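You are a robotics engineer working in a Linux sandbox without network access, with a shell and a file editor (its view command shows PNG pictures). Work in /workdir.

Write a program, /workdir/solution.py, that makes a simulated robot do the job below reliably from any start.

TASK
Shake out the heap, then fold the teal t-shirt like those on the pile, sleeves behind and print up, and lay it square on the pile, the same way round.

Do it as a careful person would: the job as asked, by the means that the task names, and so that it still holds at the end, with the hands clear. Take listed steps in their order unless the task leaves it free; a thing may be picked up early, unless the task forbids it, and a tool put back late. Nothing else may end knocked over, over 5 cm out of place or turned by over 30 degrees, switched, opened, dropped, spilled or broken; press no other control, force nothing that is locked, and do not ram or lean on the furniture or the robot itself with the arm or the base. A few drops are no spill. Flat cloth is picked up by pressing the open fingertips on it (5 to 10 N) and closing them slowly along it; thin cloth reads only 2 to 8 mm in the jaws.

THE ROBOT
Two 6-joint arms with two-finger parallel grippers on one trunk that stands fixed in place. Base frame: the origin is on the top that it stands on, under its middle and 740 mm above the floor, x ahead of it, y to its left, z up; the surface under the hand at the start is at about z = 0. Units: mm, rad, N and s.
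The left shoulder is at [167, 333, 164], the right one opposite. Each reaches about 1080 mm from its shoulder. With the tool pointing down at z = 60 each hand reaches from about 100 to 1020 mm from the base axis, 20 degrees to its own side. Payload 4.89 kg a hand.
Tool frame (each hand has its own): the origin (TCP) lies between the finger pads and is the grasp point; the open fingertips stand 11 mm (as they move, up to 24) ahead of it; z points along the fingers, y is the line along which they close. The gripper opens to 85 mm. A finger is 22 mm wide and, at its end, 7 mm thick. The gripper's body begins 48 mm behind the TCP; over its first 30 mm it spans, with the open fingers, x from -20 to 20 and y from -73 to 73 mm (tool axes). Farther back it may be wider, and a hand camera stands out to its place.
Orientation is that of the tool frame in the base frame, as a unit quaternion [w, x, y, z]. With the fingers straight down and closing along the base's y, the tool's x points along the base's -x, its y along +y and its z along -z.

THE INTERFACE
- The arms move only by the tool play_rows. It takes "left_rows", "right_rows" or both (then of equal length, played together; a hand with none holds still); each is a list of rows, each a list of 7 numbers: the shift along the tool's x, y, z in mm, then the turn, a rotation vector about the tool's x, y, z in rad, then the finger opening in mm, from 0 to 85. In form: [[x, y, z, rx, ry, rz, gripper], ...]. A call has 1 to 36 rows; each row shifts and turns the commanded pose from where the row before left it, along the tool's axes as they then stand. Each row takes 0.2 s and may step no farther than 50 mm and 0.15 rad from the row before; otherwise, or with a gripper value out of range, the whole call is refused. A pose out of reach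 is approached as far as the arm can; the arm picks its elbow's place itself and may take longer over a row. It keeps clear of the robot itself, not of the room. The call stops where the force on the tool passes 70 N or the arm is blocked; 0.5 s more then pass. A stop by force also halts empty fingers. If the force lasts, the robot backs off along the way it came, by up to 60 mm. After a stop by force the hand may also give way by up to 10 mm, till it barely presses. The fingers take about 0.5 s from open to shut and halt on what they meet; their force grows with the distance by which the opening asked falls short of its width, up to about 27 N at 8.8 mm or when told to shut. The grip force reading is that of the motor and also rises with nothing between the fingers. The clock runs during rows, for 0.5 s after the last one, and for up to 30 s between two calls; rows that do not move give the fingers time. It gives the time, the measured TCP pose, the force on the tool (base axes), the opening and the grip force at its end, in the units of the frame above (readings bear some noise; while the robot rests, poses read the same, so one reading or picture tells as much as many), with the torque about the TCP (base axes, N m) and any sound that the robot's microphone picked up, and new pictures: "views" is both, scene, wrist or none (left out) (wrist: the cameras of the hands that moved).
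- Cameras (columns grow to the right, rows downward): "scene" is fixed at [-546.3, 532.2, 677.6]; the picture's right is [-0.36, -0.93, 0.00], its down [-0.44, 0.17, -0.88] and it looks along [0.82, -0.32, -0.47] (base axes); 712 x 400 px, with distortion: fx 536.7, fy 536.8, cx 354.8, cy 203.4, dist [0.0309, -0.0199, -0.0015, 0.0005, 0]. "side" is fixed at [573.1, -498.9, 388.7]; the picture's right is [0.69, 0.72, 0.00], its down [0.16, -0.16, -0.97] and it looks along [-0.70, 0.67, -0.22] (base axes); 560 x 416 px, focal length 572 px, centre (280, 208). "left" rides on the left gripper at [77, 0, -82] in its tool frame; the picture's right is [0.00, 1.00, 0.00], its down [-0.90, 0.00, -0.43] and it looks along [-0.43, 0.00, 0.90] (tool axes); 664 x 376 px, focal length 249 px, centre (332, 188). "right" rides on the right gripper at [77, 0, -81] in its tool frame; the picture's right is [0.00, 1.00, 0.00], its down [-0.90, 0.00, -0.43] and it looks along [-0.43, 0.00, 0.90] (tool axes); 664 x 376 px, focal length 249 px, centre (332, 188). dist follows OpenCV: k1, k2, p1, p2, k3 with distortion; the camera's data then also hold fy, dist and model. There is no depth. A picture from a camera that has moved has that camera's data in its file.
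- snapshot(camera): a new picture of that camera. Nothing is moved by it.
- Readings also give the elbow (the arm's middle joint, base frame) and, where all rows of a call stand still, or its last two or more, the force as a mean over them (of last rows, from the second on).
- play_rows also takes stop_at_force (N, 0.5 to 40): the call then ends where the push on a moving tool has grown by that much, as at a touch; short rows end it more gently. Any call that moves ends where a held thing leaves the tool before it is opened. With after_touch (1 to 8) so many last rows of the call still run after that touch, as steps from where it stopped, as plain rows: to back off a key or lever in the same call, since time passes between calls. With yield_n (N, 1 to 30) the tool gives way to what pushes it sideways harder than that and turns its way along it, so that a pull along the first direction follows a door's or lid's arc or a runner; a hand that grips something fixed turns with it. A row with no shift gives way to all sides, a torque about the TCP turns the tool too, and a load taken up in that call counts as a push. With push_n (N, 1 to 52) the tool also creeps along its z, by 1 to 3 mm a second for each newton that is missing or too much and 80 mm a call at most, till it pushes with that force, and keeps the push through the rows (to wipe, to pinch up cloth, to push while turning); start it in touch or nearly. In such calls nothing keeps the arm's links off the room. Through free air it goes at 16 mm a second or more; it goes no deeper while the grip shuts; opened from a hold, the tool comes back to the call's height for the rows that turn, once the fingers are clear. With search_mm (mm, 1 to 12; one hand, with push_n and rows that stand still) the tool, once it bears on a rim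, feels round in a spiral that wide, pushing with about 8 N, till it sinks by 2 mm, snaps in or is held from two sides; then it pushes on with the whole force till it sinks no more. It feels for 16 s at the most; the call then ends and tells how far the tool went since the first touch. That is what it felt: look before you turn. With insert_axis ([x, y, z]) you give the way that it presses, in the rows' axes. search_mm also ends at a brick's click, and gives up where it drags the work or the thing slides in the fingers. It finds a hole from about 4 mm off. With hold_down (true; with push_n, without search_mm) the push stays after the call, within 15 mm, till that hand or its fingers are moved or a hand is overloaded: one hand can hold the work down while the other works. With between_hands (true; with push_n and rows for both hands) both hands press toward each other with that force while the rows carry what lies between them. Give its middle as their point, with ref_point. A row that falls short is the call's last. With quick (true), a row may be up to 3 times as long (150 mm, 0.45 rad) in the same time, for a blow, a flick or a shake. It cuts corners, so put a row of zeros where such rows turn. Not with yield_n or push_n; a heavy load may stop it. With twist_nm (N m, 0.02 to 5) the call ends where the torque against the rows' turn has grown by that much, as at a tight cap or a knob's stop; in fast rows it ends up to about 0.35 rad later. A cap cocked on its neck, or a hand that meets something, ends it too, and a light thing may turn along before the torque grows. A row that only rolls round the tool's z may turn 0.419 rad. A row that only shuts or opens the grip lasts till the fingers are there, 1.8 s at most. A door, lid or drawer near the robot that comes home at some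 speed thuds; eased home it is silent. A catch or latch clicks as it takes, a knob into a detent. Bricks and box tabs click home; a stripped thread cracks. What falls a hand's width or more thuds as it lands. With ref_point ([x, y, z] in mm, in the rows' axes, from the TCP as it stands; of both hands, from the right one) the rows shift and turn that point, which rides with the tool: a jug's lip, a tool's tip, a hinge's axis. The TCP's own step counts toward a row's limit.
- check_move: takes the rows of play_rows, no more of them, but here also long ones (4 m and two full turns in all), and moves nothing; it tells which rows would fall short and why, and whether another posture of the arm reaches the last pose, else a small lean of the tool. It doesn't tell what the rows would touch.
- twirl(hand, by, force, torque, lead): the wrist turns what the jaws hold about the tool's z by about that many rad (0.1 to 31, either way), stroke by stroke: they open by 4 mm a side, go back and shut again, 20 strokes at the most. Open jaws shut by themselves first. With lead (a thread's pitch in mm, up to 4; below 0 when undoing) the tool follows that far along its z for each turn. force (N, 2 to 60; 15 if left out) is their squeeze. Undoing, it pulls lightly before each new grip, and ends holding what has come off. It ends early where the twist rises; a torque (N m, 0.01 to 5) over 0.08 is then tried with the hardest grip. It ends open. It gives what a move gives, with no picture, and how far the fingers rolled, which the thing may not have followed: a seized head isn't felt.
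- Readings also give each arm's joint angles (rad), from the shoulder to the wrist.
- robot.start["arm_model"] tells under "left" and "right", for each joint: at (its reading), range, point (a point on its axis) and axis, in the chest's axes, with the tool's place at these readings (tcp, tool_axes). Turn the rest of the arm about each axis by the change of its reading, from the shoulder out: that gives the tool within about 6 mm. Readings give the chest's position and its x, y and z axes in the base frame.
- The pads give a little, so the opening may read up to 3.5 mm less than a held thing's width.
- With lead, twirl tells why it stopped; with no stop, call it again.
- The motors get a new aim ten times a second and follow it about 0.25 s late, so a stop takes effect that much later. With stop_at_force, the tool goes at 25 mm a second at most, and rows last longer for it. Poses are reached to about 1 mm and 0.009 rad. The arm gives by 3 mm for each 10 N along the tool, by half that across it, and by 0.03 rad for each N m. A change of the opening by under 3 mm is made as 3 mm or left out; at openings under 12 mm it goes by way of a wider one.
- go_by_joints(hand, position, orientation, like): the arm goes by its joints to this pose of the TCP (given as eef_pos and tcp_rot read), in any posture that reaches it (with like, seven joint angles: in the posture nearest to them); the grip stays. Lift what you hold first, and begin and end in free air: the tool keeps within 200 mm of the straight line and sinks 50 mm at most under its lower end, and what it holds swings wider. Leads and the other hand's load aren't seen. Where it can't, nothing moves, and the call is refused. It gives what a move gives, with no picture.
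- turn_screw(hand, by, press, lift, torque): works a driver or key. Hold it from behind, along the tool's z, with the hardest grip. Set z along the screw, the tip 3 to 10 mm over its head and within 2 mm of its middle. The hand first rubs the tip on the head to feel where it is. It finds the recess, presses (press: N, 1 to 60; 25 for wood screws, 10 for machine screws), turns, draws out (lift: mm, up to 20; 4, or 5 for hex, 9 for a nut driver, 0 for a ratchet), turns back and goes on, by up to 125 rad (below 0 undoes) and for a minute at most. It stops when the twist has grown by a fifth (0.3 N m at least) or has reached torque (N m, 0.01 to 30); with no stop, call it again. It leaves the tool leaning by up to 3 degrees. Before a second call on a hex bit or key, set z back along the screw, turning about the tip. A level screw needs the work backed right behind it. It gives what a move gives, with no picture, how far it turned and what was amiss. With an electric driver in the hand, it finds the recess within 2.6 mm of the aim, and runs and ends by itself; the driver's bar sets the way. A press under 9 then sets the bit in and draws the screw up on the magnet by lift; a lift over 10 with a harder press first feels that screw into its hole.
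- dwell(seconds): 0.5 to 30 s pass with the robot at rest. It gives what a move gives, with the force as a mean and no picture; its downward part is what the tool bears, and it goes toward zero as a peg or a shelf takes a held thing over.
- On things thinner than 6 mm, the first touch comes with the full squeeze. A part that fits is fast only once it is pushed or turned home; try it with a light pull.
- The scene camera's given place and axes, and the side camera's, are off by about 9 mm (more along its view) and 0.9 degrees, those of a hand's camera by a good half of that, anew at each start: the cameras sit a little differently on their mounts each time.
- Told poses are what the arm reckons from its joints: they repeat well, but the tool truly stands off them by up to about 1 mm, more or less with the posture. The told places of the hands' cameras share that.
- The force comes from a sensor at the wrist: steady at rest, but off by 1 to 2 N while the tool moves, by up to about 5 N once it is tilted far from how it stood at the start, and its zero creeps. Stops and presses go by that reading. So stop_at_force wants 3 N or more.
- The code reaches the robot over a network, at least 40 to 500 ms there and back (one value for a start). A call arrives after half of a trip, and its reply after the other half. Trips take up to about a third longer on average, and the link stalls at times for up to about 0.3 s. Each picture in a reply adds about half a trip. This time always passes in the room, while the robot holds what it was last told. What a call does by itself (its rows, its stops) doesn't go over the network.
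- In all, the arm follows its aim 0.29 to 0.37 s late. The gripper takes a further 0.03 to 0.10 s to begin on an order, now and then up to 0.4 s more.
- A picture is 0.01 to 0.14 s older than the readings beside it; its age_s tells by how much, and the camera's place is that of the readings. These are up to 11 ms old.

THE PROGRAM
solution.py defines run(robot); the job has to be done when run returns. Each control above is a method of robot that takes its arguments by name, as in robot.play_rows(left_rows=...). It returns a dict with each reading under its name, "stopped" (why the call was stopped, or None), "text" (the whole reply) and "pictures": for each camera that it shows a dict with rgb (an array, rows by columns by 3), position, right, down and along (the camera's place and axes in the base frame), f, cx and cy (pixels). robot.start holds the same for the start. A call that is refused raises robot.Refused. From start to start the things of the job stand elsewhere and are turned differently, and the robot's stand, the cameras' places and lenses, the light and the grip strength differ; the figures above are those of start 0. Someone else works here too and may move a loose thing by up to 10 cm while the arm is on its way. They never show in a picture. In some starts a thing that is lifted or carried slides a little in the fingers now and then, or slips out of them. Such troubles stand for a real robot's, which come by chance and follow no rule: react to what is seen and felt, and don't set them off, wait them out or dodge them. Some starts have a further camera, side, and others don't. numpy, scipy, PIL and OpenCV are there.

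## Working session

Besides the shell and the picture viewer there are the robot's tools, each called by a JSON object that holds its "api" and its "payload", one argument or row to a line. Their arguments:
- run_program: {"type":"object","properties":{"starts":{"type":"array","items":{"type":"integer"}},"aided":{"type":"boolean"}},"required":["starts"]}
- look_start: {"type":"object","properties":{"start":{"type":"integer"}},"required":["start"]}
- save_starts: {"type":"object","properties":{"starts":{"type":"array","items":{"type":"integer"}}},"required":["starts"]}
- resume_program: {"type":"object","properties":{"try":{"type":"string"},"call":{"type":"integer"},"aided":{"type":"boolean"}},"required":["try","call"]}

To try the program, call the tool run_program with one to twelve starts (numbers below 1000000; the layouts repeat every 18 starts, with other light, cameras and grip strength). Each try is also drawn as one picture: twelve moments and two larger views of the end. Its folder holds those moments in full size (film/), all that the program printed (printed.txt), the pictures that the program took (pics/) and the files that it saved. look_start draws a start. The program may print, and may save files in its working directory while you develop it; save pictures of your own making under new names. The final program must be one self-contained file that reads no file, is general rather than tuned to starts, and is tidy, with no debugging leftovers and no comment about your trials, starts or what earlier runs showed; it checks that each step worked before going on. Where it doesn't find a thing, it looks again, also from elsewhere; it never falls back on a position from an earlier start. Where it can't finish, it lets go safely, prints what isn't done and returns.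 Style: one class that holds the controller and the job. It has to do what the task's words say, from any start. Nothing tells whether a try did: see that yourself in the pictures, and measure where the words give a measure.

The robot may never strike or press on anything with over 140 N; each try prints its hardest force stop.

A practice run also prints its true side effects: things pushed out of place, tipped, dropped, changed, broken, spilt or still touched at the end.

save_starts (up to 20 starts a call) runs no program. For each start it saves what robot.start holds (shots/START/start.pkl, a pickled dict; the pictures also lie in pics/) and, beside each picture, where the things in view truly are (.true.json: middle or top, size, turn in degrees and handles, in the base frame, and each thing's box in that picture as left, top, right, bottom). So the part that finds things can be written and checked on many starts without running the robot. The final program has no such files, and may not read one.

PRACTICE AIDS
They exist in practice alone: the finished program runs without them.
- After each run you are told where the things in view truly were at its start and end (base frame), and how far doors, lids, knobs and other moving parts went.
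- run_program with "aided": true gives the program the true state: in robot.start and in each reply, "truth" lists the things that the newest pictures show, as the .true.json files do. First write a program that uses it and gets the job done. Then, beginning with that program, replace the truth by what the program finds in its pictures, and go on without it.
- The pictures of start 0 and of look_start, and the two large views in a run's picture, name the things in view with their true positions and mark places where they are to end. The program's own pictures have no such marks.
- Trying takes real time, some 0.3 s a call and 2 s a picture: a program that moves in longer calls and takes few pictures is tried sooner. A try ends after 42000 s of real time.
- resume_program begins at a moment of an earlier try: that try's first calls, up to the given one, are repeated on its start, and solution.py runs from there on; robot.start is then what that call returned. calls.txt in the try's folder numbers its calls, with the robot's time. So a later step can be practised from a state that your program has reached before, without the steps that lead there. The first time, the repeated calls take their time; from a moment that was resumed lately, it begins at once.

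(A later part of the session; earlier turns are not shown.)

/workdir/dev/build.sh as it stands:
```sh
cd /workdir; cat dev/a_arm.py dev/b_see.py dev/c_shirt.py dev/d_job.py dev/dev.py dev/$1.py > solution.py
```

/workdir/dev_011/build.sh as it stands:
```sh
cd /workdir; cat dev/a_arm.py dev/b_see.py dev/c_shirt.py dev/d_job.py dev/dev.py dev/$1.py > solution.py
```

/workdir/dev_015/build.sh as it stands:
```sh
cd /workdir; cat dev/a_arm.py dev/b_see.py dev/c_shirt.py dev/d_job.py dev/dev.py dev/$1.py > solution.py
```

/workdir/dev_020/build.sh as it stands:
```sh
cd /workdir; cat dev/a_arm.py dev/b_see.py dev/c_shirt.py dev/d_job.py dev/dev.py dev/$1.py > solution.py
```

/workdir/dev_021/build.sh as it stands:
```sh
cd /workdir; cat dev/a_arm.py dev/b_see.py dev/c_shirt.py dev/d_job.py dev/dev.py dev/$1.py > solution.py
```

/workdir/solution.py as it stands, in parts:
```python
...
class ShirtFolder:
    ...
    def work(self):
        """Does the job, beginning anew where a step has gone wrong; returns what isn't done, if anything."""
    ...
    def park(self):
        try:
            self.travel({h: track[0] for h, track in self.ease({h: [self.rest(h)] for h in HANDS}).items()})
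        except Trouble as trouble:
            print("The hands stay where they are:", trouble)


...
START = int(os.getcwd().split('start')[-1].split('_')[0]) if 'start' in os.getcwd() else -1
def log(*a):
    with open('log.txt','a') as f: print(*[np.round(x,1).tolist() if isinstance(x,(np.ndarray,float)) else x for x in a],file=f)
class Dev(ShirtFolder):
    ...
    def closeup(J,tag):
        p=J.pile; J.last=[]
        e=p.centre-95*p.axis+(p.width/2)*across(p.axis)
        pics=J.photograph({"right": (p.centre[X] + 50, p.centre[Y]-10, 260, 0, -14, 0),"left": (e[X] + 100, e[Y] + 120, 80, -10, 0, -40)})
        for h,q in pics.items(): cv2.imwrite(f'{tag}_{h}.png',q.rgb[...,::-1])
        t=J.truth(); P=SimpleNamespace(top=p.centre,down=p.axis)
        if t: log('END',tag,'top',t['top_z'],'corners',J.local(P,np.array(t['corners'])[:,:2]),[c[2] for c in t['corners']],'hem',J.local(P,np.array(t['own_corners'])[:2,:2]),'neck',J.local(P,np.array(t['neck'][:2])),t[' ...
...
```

```bash
cd /workdir; cat dev/c_shirt.py; cat dev/dev.py
```

```text
    # ------------------------------------------------------------------ making out the shirt

    def look(self):
        """The loose shirt as it now lies on the table."""
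        pictures = []
        for x, reach, lean in ((450, 140, -9), (340, 190, -24), (520, 300, -9)):
            pair = self.photograph({h: (x, self.middle + reach * SIDE[h], 490, 0, lean, 0) for h in HANDS})
            if not pictures:
                self.follow_things(pair)
            pictures += pair.values()
            plan = self.merge(pictures, skip_pile=True)
            blobs = self.blobs(plan.cloth)
            unseen = ~plan.seen & ~self.filled(self.box(self.pile, 90))
            if blobs and (self.distance(unseen)[blobs[0]] < 5).sum() < 12:
                break
        if not blobs:
            raise Trouble("the shirt isn't to be seen")
        return self.describe(blobs[0], plan.colour)

    def describe(self, mask, colour):
        depth = cv2.GaussianBlur(self.distance(mask) - self.distance(~mask), (0, 0), 1.5)
        slope = np.gradient(depth)
        red, teal = colour[..., 0], colour[..., 1:].mean(-1) + 0.02
        ink = (red > np.median(red[mask]) + 0.3) & (depth < -12)
        shade = np.log(teal / np.median(teal[mask])).clip(-0.4, 0.15) * (self.distance(ink) > 3)
        return SimpleNamespace(mask=mask, rim=self.outline(mask), cells=self.cells(mask), area=mask.sum() * CELL ** 2,
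                               ink=self.cells(ink), shade=shade, corners=self.corners(mask),
                               depth=depth, normal=(slope[0] + 1j * slope[1]) / np.maximum(np.hypot(*slope), 1e-6))

    @staticmethod
    def local(shirt, points):
        """Points as distance down from the neck's top and sideways from the middle line."""
        return (points - shirt.top) @ np.column_stack([shirt.down, across(shirt.down)])

    @staticmethod
    def world(shirt, points):
        return shirt.top + np.asarray(points) @ np.array([shirt.down, across(shirt.down)])

    def landmark(self, shirt, which, side):
        return self.world(shirt, OUTLINE[which] * [1, side])

    @staticmethod
    def pattern(runs):
        """Points and normals, as complex numbers, along runs (side, first, last) of the flat shirt's outline."""
        points, normals = [], []
        for side, first, last in runs:
            for a, b in zip(OUTLINE[first:last], OUTLINE[first + 1:last + 1]):
                count = max(int(apart(a, b) / 9), 2)
                points += list((a + np.outer((np.arange(count) + 0.5) / count, b - a)) * [1, side])
                normals += [across(unit(b - a)) * [1, side]] * count
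        return np.array(points) @ [1, 1j], np.array(normals) @ [1, 1j]

    def agreement(self, view, pattern, places, tolerance=7.0):
        """How much of the pattern lies on the cloth's outline at each place [x, y, turn], from 0 to 1."""
        turn = np.exp(1j * np.radians(places[:, 2:]))
        points = places[:, :1] + 1j * places[:, 1:2] + turn * pattern[0]
        points = np.stack([points.real, points.imag], -1)
        facing = np.maximum((self.lookup(view.normal, points) / (turn * pattern[1])).real, 0)
        return (np.exp(-(self.lookup(view.depth, points) / tolerance) ** 2) * facing ** 4).mean(1)

    def match(self, view, runs, anchor, places):
        """The shirt's frame in which these runs fit the cloth's outline best, given rough places of one point."""
        points, normals = self.pattern(runs)
        steps, best = np.array(list(itertools.product((-1, 0, 1), repeat=3))), np.array(places, float)
        turn = 60 / np.abs(points - complex(*anchor)).mean()
        for size in (7, 5, 3.5, 2.5, 1.5, 1, 1):
            tries = (best[:, None] + steps * size * [1, 1, turn]).reshape(-1, 3)
            scores = self.agreement(view, (points - complex(*anchor), normals), tries, max(7, 2 * size))
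            best = tries[np.argsort(-scores)[:4]]
        down = heading(best[0, 2])
        return SimpleNamespace(top=best[0, :2] - anchor[0] * down - anchor[1] * across(down), down=down, score=scores.max())

    def find_sleeves(self, view, hem):
        """The sleeves that lie flat, best first, each as the shirt's frame that it implies."""
        found = []
        for side, corner in itertools.product((1, -1), view.corners):
            places = [(*corner.point, bearing(corner.outward) - 100 * side + swing) for swing in (-15, 0, 15)]
            sleeve = self.match(view, [(side, SHOULDER, WAIST)], OUTLINE[CUFF] * [1, side], places)
            on_hem = hem and hem.misfit < 18 and any(corner is other for other in hem.corners.values())
            if sleeve.score > (0.8 if on_hem else 0.7) and apart(corner.point, self.landmark(sleeve, CUFF, side)) < 30:
                sleeve.side, sleeve.cuff = side, corner
                found.append(sleeve)
        return sorted(found, key=lambda sleeve: -sleeve.score)

    def find_hem(self, view):
        """The shirt's frame by the two corners that look most like the hem's: a body apart, between straight edges."""
        off_rim, found = np.abs(view.depth), []
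        for a, b in itertools.permutations(view.corners, 2):
            span, body, middle = apart(a.point, b.point), across(unit(b.point - a.point)), (a.point + b.point) / 2
            if abs(span - WIDTH) > 60 or not self.lookup(view.mask, middle + np.outer([50, 110, 170], body)).all():
                continue
            misfit = self.lookup(off_rim, np.linspace(a.point, b.point, 15)).mean() + abs(span - WIDTH + 5) / 8
            for corner in (a, b):
                misfit += min(self.lookup(off_rim, corner.point + np.outer(np.arange(20, 200, 15), heading(bearing(body) + swing))).mean()
                              + abs(swing) / 4 for swing in range(-24, 25, 3))
            rank = misfit + 6 * (self.was_held(a) + self.was_held(b)) * (view.area < 140000)
            found.append(SimpleNamespace(top=middle + LENGTH * body, down=-body, corners={1: b, -1: a}, misfit=misfit, rank=rank))
        return min((hem for hem in found if hem.misfit < 28), key=lambda hem: hem.rank, default=None)

    def find_shirt(self, view, guesses):
        """The frame in which the flat shirt's whole outline fits the cloth best."""
        middle = np.array([LENGTH / 2, 0])
        return self.match(view, [(side, NAPE, HEM_MIDDLE) for side in (1, -1)], middle,
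                          [(*self.world(guess, middle), bearing(guess.down)) for guess in guesses])

    def misfit(self, view, shirt, left=300.0, right=300.0, length=LENGTH):
        """By how much (mm²) the cloth falls short of the shirt's outline, folded in to these limits, and exceeds it."""
        outline = np.vstack([OUTLINE, OUTLINE[::-1] * [1, -1]])
        flat = cv2.fillPoly(np.zeros(GRID_X.shape, np.uint8), [self.index(self.world(shirt, outline))[:, ::-1].astype(np.int32)], 1) > 0
        flat &= self.filled(self.world(shirt, [(-10, left), (length + 1, left), (length + 1, -right), (-10, -right)]))
        missing = self.local(shirt, self.cells(flat & (view.depth > 8)))
        beyond = self.local(shirt, self.cells(view.mask & (self.distance(flat) > 12)))
        return SimpleNamespace(missing=len(missing) * CELL ** 2, missing_middle=(np.abs(missing[:, 1]) < 130).sum() * CELL ** 2,
                               excess=((beyond[:, 0] > 0) | (np.abs(beyond[:, 1]) > min(left, right))).sum() * CELL ** 2)

    def find_cuffs(self, view, shirt):
        """The outline's two points that lie farthest out to the sides, at the shoulders' end of the shirt."""
        u, v = self.local(shirt, view.rim).T
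        return {side: self.rim_point(view, view.rim[(side * v - 0.15 * u - 0.5 * np.maximum(u - 220, 0)).argmax()]) for side in (1, -1)}

    def find_flap(self, view, shirt):
        """The flap that the shoulders form when a shirt has hung by its cuffs, or None if they aren't turned over so.

        It gives two points of the crease, and two of the flap's edge if that shows as a dark line on top.
        """
        crease = {side: self.reach(view, shirt, np.array([300, 90 * side]), np.array([-1, 0])) for side in (1, -1)}
        depths = [point[0] for point in crease.values()]
        if min(depths) < 70 or max(depths) > 195 or np.ptp(depths) > 45:
            return None
        edges, contrasts = {}, []
        for side, (depth, middle) in crease.items():
            lines = np.array(list(itertools.product(np.arange(2 * depth - 60, 2 * depth - 4, 2), np.arange(0.2, 0.7, 0.06))))
            out = np.arange(-16, 50, 2.0)
            points = np.stack(np.broadcast_arrays(lines[:, :1] - lines[:, 1:] * out, middle + side * out), -1)
            line, *beyond = (self.lookup(view.shade, self.world(shirt, points + [gap, 0])).mean(1) for gap in (0, 8, 13, 18))
            contrast = np.min(beyond, 0) - line
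            edges[side] = self.world(shirt, (lines[contrast.argmax(), 0], middle))
            contrasts.append(contrast.max())
        return SimpleNamespace(crease={side: self.world(shirt, point) for side, point in crease.items()}, edges=edges,
                               on_top=np.mean(contrasts) > 0.075, contrasts=contrasts)

    def print_up(self, view, shirt):
        """Whether some of the print shows where it would on a shirt that lies on its back."""
        u, v = self.local(shirt, view.ink).T
        return ((u > 150) & (u < 300) & (np.abs(v) < 120)).sum() > 15

    def was_held(self, corner):
        return any(apart(corner.point, place) < 60 for place in self.held)

    def rim_point(self, view, point):
        """The outline where it comes nearest to the point, the way out from there and the share of cloth round it."""
        edge = view.rim[apart(view.rim, point).argmin()]
        near = view.cells[apart(view.cells, edge) < 45]
        return SimpleNamespace(point=edge, outward=unit(edge - near.mean(0)), share=len(near) * CELL ** 2 / (np.pi * 45 ** 2))

    def corner_near(self, view, point, within):
        corners = [corner for corner in view.corners if apart(corner.point, point) < within]
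        return min(corners, key=lambda c: apart(c.point, point) + 250 * c.share, default=None)

    def reach(self, view, shirt, point, way, width=8.0):
        """Where the cloth ends on the line through a point along `way`; all three in the shirt's frame."""
        offset = self.local(shirt, view.cells) - point
        band = offset[np.abs(offset @ across(way)) < width] @ way
        if len(band) < 20:
            raise Trouble("the cloth doesn't lie where it should")
        return point + (np.sort(band)[-int(width / CELL)] + CELL / 2) * np.array(way)


# =========================== development only ===========================
import os, time, pickle, traceback, glob
START = int(os.getcwd().split('start')[-1].split('_')[0]) if 'start' in os.getcwd() else -1
def log(*a):
    with open('log.txt','a') as f: print(*[np.round(x,1).tolist() if isinstance(x,(np.ndarray,float)) else x for x in a],file=f)
class Dev(ShirtFolder):
    T0=time.time(); k=0
    def __init__(self,robot):
        super().__init__(robot); self.label=''; self.last=[]; self.marks=[]; self.story=[]
    def truth(self):
        for t in self.state.get('truth',[]):
            if t['name']=='teal t-shirt': return t
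    def send(self,**call):
        super().send(**call); L=self.state
        log('#%d t=%.1f w=%d'%(self.robot._n-1,L['time_s'],time.time()-self.T0),(L['stopped'] or '').split(';')[0][:40],*[f"{h[0]}:{self.pose(h)[:6].round(1).tolist()} F{L[h+'_ft_force']} M{L[h+'_torque']} g{L[h+'_grip_width']}".replace(', ',',').replace('.0,',',') for h in HANDS],*[l[:140] for l in L['text'].split('\n') if 'reach' in l or 'sound' in l or 'leant' in l])
        t=self.truth()
        if t: log('   T',*[str(np.round(x).astype(int).tolist()).replace(', ',',') for x in (t['own_corners'],t['neck'])],t['lies_open'],t['top_z'])
    def photograph(self,goals):
        p=super().photograph(goals); self.last+=list(p.values()); return p
    def dump(self,label,**extra):
        self.k+=1
        pics=[dict(rgb=p.rgb,position=p.place,right=p.axes[:,0],down=p.axes[:,1],along=p.axes[:,2],f=p.f,cx=p.centre[0],cy=p.centre[1]) for p in self.last[-6:]]
        keep={k:v for k,v in vars(self).items() if k not in ('robot','state','last','free','clutter','seen')}; keep['clutter']=np.packbits(self.clutter)
        pickle.dump(dict(pics=pics,truth=self.state.get('truth'),call=self.robot._n-1,label=label,self=keep,**extra),open('look%02d.pkl'%self.k,'wb')); log('dump',self.k,label); self.last=[]
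    def note(self,**extra):
        f='look%02d.pkl'%self.k
        if os.path.exists(f):
            d=pickle.load(open(f,'rb'))
            for k,v in extra.items(): d[k]=d.get(k,[])+v
            pickle.dump(d,open(f,'wb'))
    def restore(self,f):
        d=pickle.load(open(f,'rb')); vars(self).update(d['self']); self.clutter=np.unpackbits(self.clutter)[:GRID_X.size].reshape(GRID_X.shape)>0
        self.free=self.distance(self.clutter|self.filled(self.box(self.pile)))-5; return d
    def look(self):
        self.last=[]; v=super().look(); self.dump(self.label,mask=np.packbits(v.mask),ink=v.ink); t=self.truth() or {}
        log('LOOK area',v.area,'open',t.get('lies_open'),'top',t.get('top_z'),'ink',len(v.ink)); return v
    def pinch(self,plan,*a,**k):
        log('PINCH',*[(h,p.round().astype(int).tolist()) for h,p in plan.grasps.items()]); self.note(marks=[p[:2] for p in plan.grasps.values()]); super().pinch(plan,*a,**k)
    def recover(self,t):
        log('TROUBLE',str(t) if isinstance(t,Trouble) else traceback.format_exc()); print('T:',str(t)[:24],end='|'); self.label+='!'; self.story.append('!'); self.held=[]; self.let_go()
    def find_hem(self,v):
        h=super().find_hem(v); log('hem',h and (round(h.misfit),h.top.round().tolist(),round(bearing(h.down)))); return h
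    def find_sleeves(self,v,h):
        s=super().find_sleeves(v,h); log('sleeves',[(x.side,round(x.score,2),x.cuff.point.tolist()) for x in s]); return s
    def find_shirt(self,v,g):
        s=super().find_shirt(v,g); log('shirt',s.top,round(bearing(s.down)),round(s.score,2))
        if s.score>0.45: self.note(lines=[self.world(s,np.vstack([OUTLINE,OUTLINE[::-1]*[1,-1]]))])
        self.frame=s; return s
    def misfit(self,v,s,**k):
        o=super().misfit(v,s,**k); log('misfit',list(k),o.missing,o.missing_middle,o.excess)
        if k: log('edges',*[[round(self.reach(v,s,np.array([u,0]),np.array([0,side]))[1]) for u in (40,120,200,350,450) if u<k.get('length',500)] for side in (1,-1)])
        if 'length' in k:
            b=self.rectangle(v.mask,s.down); t=self.truth(); log('block',b.length,b.width,round(b.fill,2),*([self.local(s,np.array(t['own_corners'])[:,:2]),self.local(s,np.array(t['neck'][:2])),t['top_z']] if t else []))
        return o
    def find_flap(self,v,h):
        f=super().find_flap(v,h); log('flap',f and (np.round(f.contrasts,2).tolist(),[self.local(h,p).round().tolist() for p in (*f.crease.values(),*f.edges.values())]),'up',self.print_up(v,h)); return f
    def least_lean(self,*a):
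        self.L=super().least_lean(*a); log('LEAN',self.L); return self.L
    def lay_track(self,ends,go,length,**k):
        t=super().lay_track(ends,go,length,**k); self.ran=round(apart(t['left'][0],t['left'][-1])); log('run',self.ran,'of',round(length)); return t
    def permitted(self,t):
        ok=super().permitted(t)
        if not ok: log('NOT PERMITTED')
        return ok
    def choose_site(J):
        super().choose_site(); p=J.pile; log('pile',p.centre,bearing(p.axis),p.length,p.width,p.top,'wall',J.wall,'site',J.site.top,bearing(J.site.down),'middle',J.middle)
    def placing(self):
        self.last=[]; o=super().placing(); self.dump('end',lines=[self.box(self.pile)])
        log('placing',*(['rise',o.rise,'printed %.2f fill %.2f'%(o.printed,o.fill),'growth',o.growth,'shift',o.shift,'turn',o.turn] if o else ['none'])); return o
    def closeup(J,tag):
        p=J.pile; J.last=[]
        e=p.centre-95*p.axis+(p.width/2)*across(p.axis)
        pics=J.photograph({"right": (p.centre[X] + 50, p.centre[Y]-10, 260, 0, -14, 0),"left": (e[X] + 100, e[Y] + 120, 80, -10, 0, -40)})
        for h,q in pics.items(): cv2.imwrite(f'{tag}_{h}.png',q.rgb[...,::-1])
        t=J.truth(); P=SimpleNamespace(top=p.centre,down=p.axis)
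        if t: log('END',tag,'top',t['top_z'],'corners',J.local(P,np.array(t['corners'])[:,:2]),[c[2] for c in t['corners']],'hem',J.local(P,np.array(t['own_corners'])[:2,:2]),'neck',J.local(P,np.array(t['neck'][:2])),t['neck'][2])
def _wrap(name,short):
    def f(self,*a,**k):
        log('>>',name); self.label=short; r=getattr(ShirtFolder,name)(self,*a,**k)
        if r is not False: self.story.append(short)
        return r
    setattr(Dev,name,f)
for _n,_s in (('draw_out','shake'),('open_further','open'),('lay_by_cuffs','cuffs'),('lay_by_diagonal','diag'),('unfold','unfold'),('fold_side','fold'),('fold_half','half'),('put_on_pile','pile')): _wrap(_n,_s)
```

```bash
cd /workdir; sed -n 1,240p dev/d_job.py
```

```text
    # ------------------------------------------------------------------ shaking out and spreading

    def shake(self, hands):
        high = {h: self.pose(h) for h in hands}
        self.play({h: [self.vary(high[h], (0, 0, dz)) for dz in (-115, 0, -115, 0)] for h in hands}, step=149, check=False)
        self.check_hold(hands)

    def shake_out(self, view):
        """Shakes out a bunched shirt by the corner that juts out most, or by another if that has been tried."""
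        centre, whim = view.cells.mean(0), 0.01 * self.repeats("shake") ** 2
        corners = sorted(view.corners, key=lambda c: c.share - 0.0012 * apart(c.point, centre) + 0.2 * self.was_held(c) + whim * self.random.normal())
        rim = [self.rim_point(view, point) for point in view.rim[::max(len(view.rim) // 8, 1)]]
        return self.draw_out([self.corner_spot(corner, 17, 45) for corner in corners + rim])

    def draw_out(self, spots):
        """Lifts the shirt at the first of these spots that is in reach, shakes it and draws it out across the table."""

        def sequel(shut, spot_of):
            (hand, grasp), = shut.items()
            yaw = grasp[YAW] + 0.6 * wrap(90 * SIDE[hand] - bearing(spot_of[hand].outward))
            return {hand: [self.vary(grasp, (0, 0, 60)), [max(grasp[X], 330), grasp[Y], 300, grasp[YAW], 0, 0, 0], *self.trail(hand, yaw)]}

        plan = next(filter(None, (self.plan_grasp([spot], sequel) for spot in spots)), None)
        if plan is None:
            return False
        (hand, track), = plan.tracks.items()
        self.pinch(plan)
        self.play({hand: track[:3]}, step=90)
        self.shake([hand])
        self.play({hand: track[3:]}, step=70)
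        self.held = [self.pose(hand)[:2]]
        self.release({hand: np.array([0.0, 8 * SIDE[hand]])})
        return True

    def lay_out(self, view, corners, end=None, go=(1.0, 0.0), length=470.0, sided=False):
        """Lifts the shirt by two corners, shakes it and lays it down, drawing it along `go` till they are at `end`.

        If `sided`, the first corner comes to lie on the left of `go`. Returns False if this is out of reach.
        """
        spots, go = [self.corner_spot(corner) for corner in corners], np.array(go)
        end = np.array([min(self.wall - 65, 680), self.middle]) if end is None else end
        line = across(go) if go[X] > 0.5 else -across(go)
        start, span = (spots[0].point + spots[1].point) / 2, apart(spots[0].point, spots[1].point)
        centre = np.array([np.clip(end[X] - 240 * go[X], 400, 450), end[Y] - 160 * go[Y]])

        def sequel(shut, spot_of):
            first, last = wrap(bearing(spot_of["left"].point - spot_of["right"].point), 90), wrap(bearing(line), 90)
            if abs(first - 90) > 125 or (sided and spot_of["left" if go[X] > 0.5 else "right"] is not spots[0]):
                return None
            tracks = {h: [self.vary(shut[h], z=60)] for h in HANDS}
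            for hand, grasp in shut.items():
                twist = 0.8 * wrap(first + 90 * (1 - SIDE[hand]) - bearing(spot_of[hand].outward))
                for part, z in ((0.15, 190), (0.4, 330), (0.7, 440), (1, 510)):
                    place = start + (centre - start) * part + SIDE[hand] * span / 2 * heading(first + (last - first) * part)
                    tracks[hand].append([*place, z, grasp[YAW] + (last - first + twist) * part, *grasp[LEAN] * (1 - part), 0])
                tracks[hand].append([*(place + end - centre), 20, tracks[hand][-1][YAW], 0, 0, 0])
            return tracks

        plan = self.plan_grasp(spots, sequel)
        if plan is None:
            return False
        self.pinch(plan)
        self.play({h: track[:-1] for h, track in plan.tracks.items()}, step=80)
        self.check_hold(HANDS)
        self.span = self.stretch(line)
        self.shake(HANDS)
        ends = {h: np.array([*(end + SIDE[h] * (self.span - 13) / 2 * line), 12, plan.tracks[h][-1][YAW], 0, 0, 0]) for h in HANDS}
        # Cloth that is let go while stretched snaps back and curls up, so the hands close in at the end.
        self.play(self.lay_track(ends, go, length, drag=40, tail=70, give=11), step=62)
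        self.held = [self.pose(h)[:2] for h in HANDS]
        self.release({h: 14 * unit(go + 0.7 * SIDE[h] * line) for h in HANDS})
        return True

    def stretch(self, line):
        """Draws the hands apart till the cloth between them is taut, and returns how far apart they are."""
        now = self.poses()
        for reach in np.arange((620 - apart(now["left"], now["right"])) / 2, 5, -20):
            tracks = {h: [self.vary(now[h], SIDE[h] * reach * line)] for h in HANDS}
            if self.clearance(self.complete(tracks)) > -5:
                self.play(tracks, step=10, turn=8, check=False, stop_at_force=3)
                break
        self.check_hold(HANDS)
        return apart(self.pose("left"), self.pose("right"))

    def lay_track(self, ends, go, length, drag, tail, give=0.0):
        """Waypoints that let hanging cloth down, bottom first, and draw it along `go` till the hands are at `ends`.

        Over the last `tail` mm each hand closes in by `give`.
        """
        top, inward = min(self.pose(h)[Z] - ends[h][Z] for h in HANDS), unit(ends["right"][:2] - ends["left"][:2])
        for short, slack in sorted(itertools.product((0, 0.04, 0.08, 0.13, 0.2, 0.3, 0.45), (0, 12, 30, 60)), key=lambda pair: 250 * pair[0] + pair[1]):
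            run = length + drag - length * short
            low = min(length + 3, run + 50, top)
            stations = [(run, top, slack), (run, low, slack)]
            stations += [(run + (tail - run) * part, low + (0.45 * tail - low) * part, slack) for part in (0.3, 0.65, 1)]
            stations += [(0, 0, max(slack, give))]
            tracks = {h: [self.vary(ends[h], (*(SIDE[h] * aside * inward - go * back), up)) for back, up, aside in stations] for h in HANDS}
            for hand, track in tracks.items():
                for pose in track[:-1] * bool(give):
                    pose[:2] += SIDE[hand] * inward * max(210 - apart(pose, self.base[hand]), 0)
            tracks = self.ease(tracks)
            if self.clearance(self.complete(tracks)) > -3 and self.permitted(tracks):
                return tracks
        raise Trouble("no room to lay the shirt down")

    def open_further(self, view):
        """Lays the shirt out by the two corners that promise to open it most."""
        bunched, ranked = view.area < 80000, []
        for a, b in itertools.combinations(view.corners, 2):
            span = apart(a.point, b.point)
            share = ((view.cells - a.point) @ across(b.point - a.point) > 0).mean()
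            score = min(span, 600 if bunched else 380) / 200 - 4 * (a.share + b.share) + 0.12 * self.random.normal()
            score -= (1.0 if bunched else 4.0) * min(share, 1 - share) + 0.2 * (self.was_held(a) + self.was_held(b))
            if span > 170 and not (self.was_held(a) and self.was_held(b)):
                ranked.append((score, a, b))
        return any(self.lay_out(view, pair) for _, *pair in sorted(ranked, key=lambda entry: -entry[0])[:5])

    def lay_by_diagonal(self, view, hem):
        """Hangs the shirt up by its better cuff and a corner of the hem, so that the other sleeve falls free."""
        cuffs = self.find_cuffs(view, hem)
        side = min(cuffs, key=lambda side: apart(cuffs[side].point, self.landmark(hem, CUFF, side)) + 400 * cuffs[side].share)
        return any(self.lay_out(view, [cuffs[a * side], hem.corners[b * side]]) for a, b in ((1, -1), (1, 1), (-1, 1)))

    def lay_by_cuffs(self, view, cuffs, flip, face_up):
        """Hangs the shirt up by both cuffs and lays it down again; the flap comes on top if it is turned over as `flip` says.

        It goes to the site if it then lies on its front and the arms can turn it that far. Else it is laid
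        crosswise, from where either hand can take either cuff.
        """
        middle = np.array([min(self.wall - 50, 720) - OUTLINE[CUFF, 1], self.middle])
        crosswise = [(middle + 135 * heading(angle), heading(angle), turn) for turn in (flip, not flip) for angle in (-90, 90)]
        if face_up == flip:
            straight = self.world(self.site, (138, 0)), -self.site.down, flip
        else:
            straight = np.array([min(self.wall - 145, 610), self.middle]), heading(0), flip
        return any(self.lay_out(view, [cuffs[1], cuffs[-1]][::1 if turn else -1], end, go, 365, sided=True)
                   for end, go, turn in [straight] + crosswise)

    def lay_by_sleeve(self, view, sleeve):
        """Takes the shirt by the cuff of a flat sleeve and by whatever lies where the other cuff should."""
        place = self.landmark(sleeve, CUFF, -sleeve.side)
        cuffs = {sleeve.side: sleeve.cuff, -sleeve.side: self.corner_near(view, place, 130) or self.rim_point(view, place)}
        return apart(cuffs[1].point, cuffs[-1].point) > 300 and self.lay_by_cuffs(view, cuffs, True, self.print_up(view, sleeve))

    def unfold(self, flap):
        """Turns the flap of the shoulders, which lies on top of the body, forward onto the table."""
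        down = across(unit(flap.crease[-1] - flap.crease[1]))
        spots, targets = [], []
        for side, edge in flap.edges.items():
            spot = self.edge_spot(edge, down, 1, 28, beyond=0.0, floor=3 * LAYER)
            spots.append(spot)
            targets.append(spot.point - down * (2 * (spot.point - flap.crease[side]) @ down + 15))
        return self.fold(spots, targets, 10)

    def remedies(self, view, sleeves, hem):
        """Steps, best first, that bring the shirt nearer to lying flat on its front at the site."""
        if hem:
            cuffs, flap, face_up = self.find_cuffs(view, hem), self.find_flap(view, hem), self.print_up(view, hem)
            on_top = bool(flap and flap.on_top)
            if min(side * self.local(hem, cuff.point)[1] for side, cuff in cuffs.items()) > 228:
                if on_top and (face_up or self.at_site(hem)):
                    yield "unfold", partial(self.unfold, flap)
                yield "cuffs", partial(self.lay_by_cuffs, view, cuffs, not on_top, face_up)
        for sleeve in sleeves:
            yield "cuffs", partial(self.lay_by_sleeve, view, sleeve)
        if hem:
            yield "diagonal", partial(self.lay_by_diagonal, view, hem)
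        if view.area > 60000 or apart(view.rim[::8, None], view.rim).max() > 330 or len(self.held) == 1:
            yield "open", partial(self.open_further, view)
        yield "shake", partial(self.shake_out, view)

    def repeats(self, name):
        """How often in a row this step has been tried; unfolding doesn't break a row of other steps."""
        steps = [step for step in self.history if step == name or step != "unfold"]
        return len(list(itertools.takewhile(name.__eq__, reversed(steps))))

    def improve(self, view, sleeves, hem):
        """Does the best step that is in reach and hasn't been tried too often; the heap is shaken out first."""
        limits = {"unfold": 2, "cuffs": 4 if self.span > CUFF_SPAN else 2, "diagonal": 2, "open": 3, "shake": 99}
        for name, step in self.remedies(view, sleeves, hem):
            if self.repeats(name) < limits[name] and (self.history or name == "shake"):
                self.history.append(name)
                if step():
                    return
                self.history.pop()
        raise Trouble("the shirt lies out of reach")

    def at_site(self, shirt):
        return apart(self.world(shirt, (240, 0)), self.world(self.site, (240, 0))) < 60 and shirt.down @ self.site.down > 0.95

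    def lies_ready(self, view, shirt):
        off = self.misfit(view, shirt)
        flat = off.missing < 9000 and off.missing_middle < 1500 and off.excess < 3500
        return flat and self.at_site(shirt) and not self.print_up(view, shirt)

    def spread(self):
        """Works on the shirt till it lies smooth on its front at the site; returns how it then lies."""
        mishaps = 0
        while self.has_time() and mishaps < 6:
            view = self.look()
            try:
                hem = self.find_hem(view)
                sleeves = self.find_sleeves(view, hem)
                if sleeves or hem:
                    shirt = self.find_shirt(view, sleeves + [hem] * bool(hem))
                    if self.lies_ready(view, shirt):
                        return view, shirt
                self.improve(view, sleeves, hem)
                mishaps = 0
            except MISHAPS as trouble:
                mishaps += 1
                self.recover(trouble)
        raise Trouble("the shirt could not be spread out")

    # ------------------------------------------------------------------ folding

    def take_edge(self, view, shirt, point, way, layers, depth):
        """The spot for taking the edge that is met from this point along `way`, both in the shirt's frame."""
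        edge = self.reach(view, shirt, np.array(point, float), np.array(way, float))
        return self.edge_spot(self.world(shirt, edge), self.world(shirt, way) - shirt.top, layers, depth)

    def fold(self, spots, targets, drop, lean=20.0):
        """Pinches at the two spots and carries each over, in an arch, to its target. Returns False if this is out of reach."""

        def sequel(shut, spot_of):
            tracks = {}
            for hand, grasp in shut.items():
                which = int(spot_of[hand] is spots[1])
                trip, away = targets[which] - spots[which].point, unit(spots[which].point - spots[1 - which].point)
                tracks[hand] = []
                for part, rise in ((0.04, 0.2), (0.27, 0.62), (0.5, 0.8), (0.73, 0.62), (0.93, 0.22), (1, 0)):
                    place = grasp[:2] + trip * part + 2 * away * min(1, 3 * rise)
                    z = grasp[Z] + 3 + (drop - 3 - grasp[Z]) * part + rise * np.linalg.norm(trip) / 2
                    tracks[hand].append([*place, z, grasp[YAW], *(grasp[LEAN] * (1 - part) - unit(trip) * lean * part), 0])
            return tracks

        plan = self.plan_grasp(spots, sequel)
        if plan is None:
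            return False
```

```bash
cd /workdir; sed -n 241,430p dev/d_job.py
```

```text
        self.pinch(plan)
        self.play(plan.tracks, step=42, turn=12)
        self.check_hold(HANDS)
        self.release({h: -16 * spot.outward for h, spot in plan.spot_of.items()})
        return True

    def fold_side(self, view, shirt, side):
        """Folds one side of the shirt, sleeve and all, onto its back, a little narrower towards the hem."""
        u, v = (self.local(shirt, view.rim) * [1, side]).T
        choices = []
        for places in (u[(v - 0.2 * u).argmax()] + np.array([14, 36, 58]), u[(v + 1.5 * u).argmax()] - np.array([22, 50])):
            spots = [self.take_edge(view, shirt, (place, 0), (0, side), 2, 26) for place in places]
            spots.append(self.corner_spot(spots[0], -8, 30))
            choices.append([spot for spot in spots if any(len(self.grasp_options(h, spot)[0]) for h in HANDS)])
        for spots in itertools.product(*choices):
            targets = [self.world(shirt, self.local(shirt, spot.point) * [1, -1] + [0, side * (self.pile.width - less)])
                       for spot, less in zip(spots, (12, 19))]
            if self.fold(spots, targets, 14):
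                return True
        return False

    def end_spots(self, view, shirt, way, layers, depth):
        """Where to take the folded shirt at the two corners of its end towards `way`, down (1) or up (-1)."""
        u = np.percentile(way * self.local(shirt, view.cells)[:, 0], 80) * way
        sides = [self.reach(view, shirt, np.array([u, 0]), np.array([0, side]), 16)[1] - 24 * side for side in (1, -1)]
        return [self.take_edge(view, shirt, (u, v), (way, 0), layers, depth) for v in sides]

    def fold_half(self, view, shirt):
        """Folds the hem up onto the shoulders."""
        spots = self.end_spots(view, shirt, 1, 4, 30)
        shoulders = self.end_spots(view, shirt, -1, 4, 30)
        return self.fold(spots, [self.world(shirt, (HEM_AIM + 30, self.local(shirt, spot.point)[1])) for spot in shoulders], 20)

    def persist(self, step, view, shirt, limits):
        """Does a step on the shirt, trying again as long as a failed try leaves it lying as it was."""
        for tries_left in (2, 1, 0):
            try:
                if step(view, shirt):
                    return
                raise Trouble("the shirt lies out of reach")
            except Trouble as trouble:
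                self.recover(trouble)
                view = self.look()
                off = self.misfit(view, shirt, **limits)
                if not tries_left or off.missing_middle > 2500 or off.missing > 10000 or off.excess > 4000:
                    raise

    def fold_and_stack(self, view, shirt):
        """Folds both sides in and the hem up, checking the outline after each fold, and lays the shirt on the pile."""
        half, limits = self.pile.width / 2 - 2, {}
        for step, limit in ((partial(self.fold_side, side=1), {"left": half}), (partial(self.fold_side, side=-1), {"right": half}),
                            (self.fold_half, {"length": LENGTH / 2 - 6})):
            self.persist(step, view, shirt, limits)
            view = self.look()
            limits.update(limit)
            off = self.misfit(view, shirt, **limits)
            if off.missing_middle > 3500 or off.excess > (4000 if len(limits) < 2 else 2000):
                raise Trouble("a fold has come out askew")
        self.measure_pile(self.pile.centre)
        self.choose_site()
        self.persist(self.put_on_pile, view, shirt, limits)

    # ------------------------------------------------------------------ stacking

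    def put_on_pile(self, view, shirt):
        """Lifts the folded shirt by its fold and lays it on the pile, print up. Returns False if this is out of reach."""
        pile = self.pile
        spots = self.end_spots(view, shirt, 1, 8, 36)
        block = self.rectangle(view.mask, shirt.down)
        start, span = (spots[0].point + spots[1].point) / 2, apart(spots[0].point, spots[1].point)
        inward, go = across(unit(spots[0].point - spots[1].point)), -pile.axis
        inset, aside = (block.centre - start) @ np.column_stack([inward, across(inward)])
        turn = wrap(bearing(go) + bearing(-block.axis) - 2 * bearing(inward))
        turned = heading(bearing(inward) + turn)
        end, length = pile.centre + inset * turned - aside * across(turned), inset + block.length / 2
        high = pile.top + length + 45
        lean = self.least_lean(end + 25 * go, span)
        # Fingers that lean over the shirt wind some of it round their tips.
        end, span = end + WIND * (lean + 20) * go, span - 3

        def sequel(shut, spot_of):
            first = wrap(bearing(spot_of["left"].point - spot_of["right"].point), 90)
            lifted, over = start + inward * length * 0.7, end - go * length * 0.6
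            stations = [(start + inward * 12, 45, 0, 0), ((start + lifted) / 2, high * 0.55, 0, 0.3), (lifted, high, 0, 0.6),
                        ((lifted + over) / 2, high, 0.5, 0.8), (over, high, 1, 1), (end, pile.top + 21, 1, 1)]
            return {h: [[*(place + SIDE[h] * span / 2 * heading(first + turn * part)), z, grasp[YAW] + turn * part,
                         *(grasp[LEAN] * (1 - tilt) + lean * go * tilt), 0] for place, z, part, tilt in stations]
                    for h, grasp in shut.items()}

        plan = self.plan_grasp(spots, sequel)
        if plan is None:
            return False
        self.pinch(plan)
        self.play({h: track[:3] for h, track in plan.tracks.items()}, step=55, turn=14)
        self.check_hold(HANDS)
        self.play({h: track[3:4] for h, track in plan.tracks.items()}, step=55, turn=14)
        ends = {h: np.array([*track[-1][:YAW], plan.grasps[h][YAW] + turn, *(lean * go), 0]) for h, track in plan.tracks.items()}
        tracks = self.lay_track(ends, go, length, drag=15, tail=45)
        self.play({h: track[:1] for h, track in tracks.items()}, step=55, turn=14)
        self.check_hold(HANDS)
        self.play({h: track[1:] for h, track in tracks.items()}, step=42, turn=12)
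        with suppress(Trouble):
            self.smooth_off(go)
        self.let_go()
        return True

    def least_lean(self, place, span):
        """How far the fingers of both hands have to point towards the pile's folded end for the arms to have room there."""
        axis, leans = self.pile.axis, np.arange(-20, MOST_LEAN + 1, 5)
        poses = {h: np.array([[*(place + SIDE[h] * span / 2 * across(axis)), self.pile.top + 30, bearing(axis) - 90 * SIDE[h], *(-lean * axis), 30]
                              for lean in leans]) for h in HANDS}
        return leans[np.argmax(np.minimum(self.room(poses).min(0), 0) - leans / 2)]

    def smooth_off(self, go):
        """Opens the fingers and strokes them off over the fold, which takes out the groove that they leave."""
        tracks = {h: [] for h in HANDS}
        for (hand, pose), (way, z) in itertools.product(self.poses().items(), ((4, 18), (11, IRON_Z), (IRON - 9, IRON_Z), (IRON, IRON_Z + 3), (IRON - 4, 42))):
            lean, waypoint = pose[LEAN] @ go, self.vary(pose, go * way, grip=self.width(hand) + 20)
            waypoint[LEAN] += go * (lean * way / 100 if lean > 0 else -lean * min(way / 13, 1))
            waypoint[Z] = self.pile.top + z + np.abs(self.rotations(waypoint)[0, Z, :2]) @ [10, waypoint[GRIP] / 2 + 4]
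            tracks[hand].append(waypoint)
        self.play(self.ease(tracks, wanted=2), step=45, turn=8, check=False)

    def placing(self):
        """How what now lies on top of the pile differs from the shirt that did before, or None if no print shows."""
        pile, block = self.pile, self.view_block(self.pile.centre)
        if block is None:
            return None
        return SimpleNamespace(rise=block.top - pile.top, printed=block.printed / pile.printed, fill=block.fill,
                               growth=np.array([block.length - pile.length, block.width - pile.width]),
                               shift=(block.centre - pile.centre) @ np.column_stack([pile.axis, across(pile.axis)]),
                               turn=wrap(bearing(block.axis) - bearing(pile.axis)))

    def check_pile(self):
        top = self.placing()
        if top is None or top.rise < 8 or top.printed < 0.7:
            raise Trouble("the shirt doesn't lie on the pile with its print up")
        if top.growth.max() > 35 or top.fill < 0.87 or abs(top.turn) > 12 or np.abs(top.shift).max() > 35:
            raise Trouble("the shirt doesn't lie square on the pile")

    def clear_pile(self):
        """Draws the shirt off the pile if it lies there."""
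        for way in (0, 50, -30):
            top = self.placing()
            if top and top.rise < 10 and abs(top.printed - 1) < 0.25:
                return
            place = SimpleNamespace(point=self.pile.mark + way * self.pile.axis, outward=self.pile.axis)
            try:
                self.draw_out([self.corner_spot(place, 0, 50, self.pile.top + 4)])
            except Trouble as trouble:
                self.recover(trouble)

    # ------------------------------------------------------------------ the job

    def has_time(self):
        return self.state["time_s"] < PATIENCE

    def recover(self, trouble):
        print("Trying again:", trouble)
        self.held = []
        self.let_go()

    def work(self):
        """Does the job, beginning anew where a step has gone wrong; returns what isn't done, if anything."""
        for _ in range(8):
            try:
                if self.site is None:
                    self.survey()
                else:
                    self.clear_pile()
                self.fold_and_stack(*self.spread())
                self.check_pile()
                return None
            except MISHAPS as trouble:
                undone = f"the shirt doesn't lie folded on the pile ({trouble})"
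                self.recover(trouble)
                if not self.has_time():
                    break
        return undone

    def park(self):
        try:
            self.travel({h: track[0] for h, track in self.ease({h: [self.rest(h)] for h in HANDS}).items()})
        except Trouble as trouble:
            print("The hands stay where they are:", trouble)
```

```bash
cd /workdir; cat > dev/x1.py <<'E'
PATIENCE=380; HEM_AIM=-18; IRON=36 if START%2 else 27; IRON_Z=16; WIND=0.15; MOST_LEAN=30
def run(robot):
    J=Dev(robot)
    try:
        u=J.work(); log('RESULT',u); print(str(u)[-40:],end=' ')
        if 'pile' in J.story[-3:]: J.closeup('a')
        J.park()
    except Exception: log(traceback.format_exc()); print('CRASH')
    print(*J.story)
E
sh dev/build.sh x1; python3 -c "import ast;ast.parse(open('solution.py').read())"; cp -r dev dev_022
```

```text
(no output)
```

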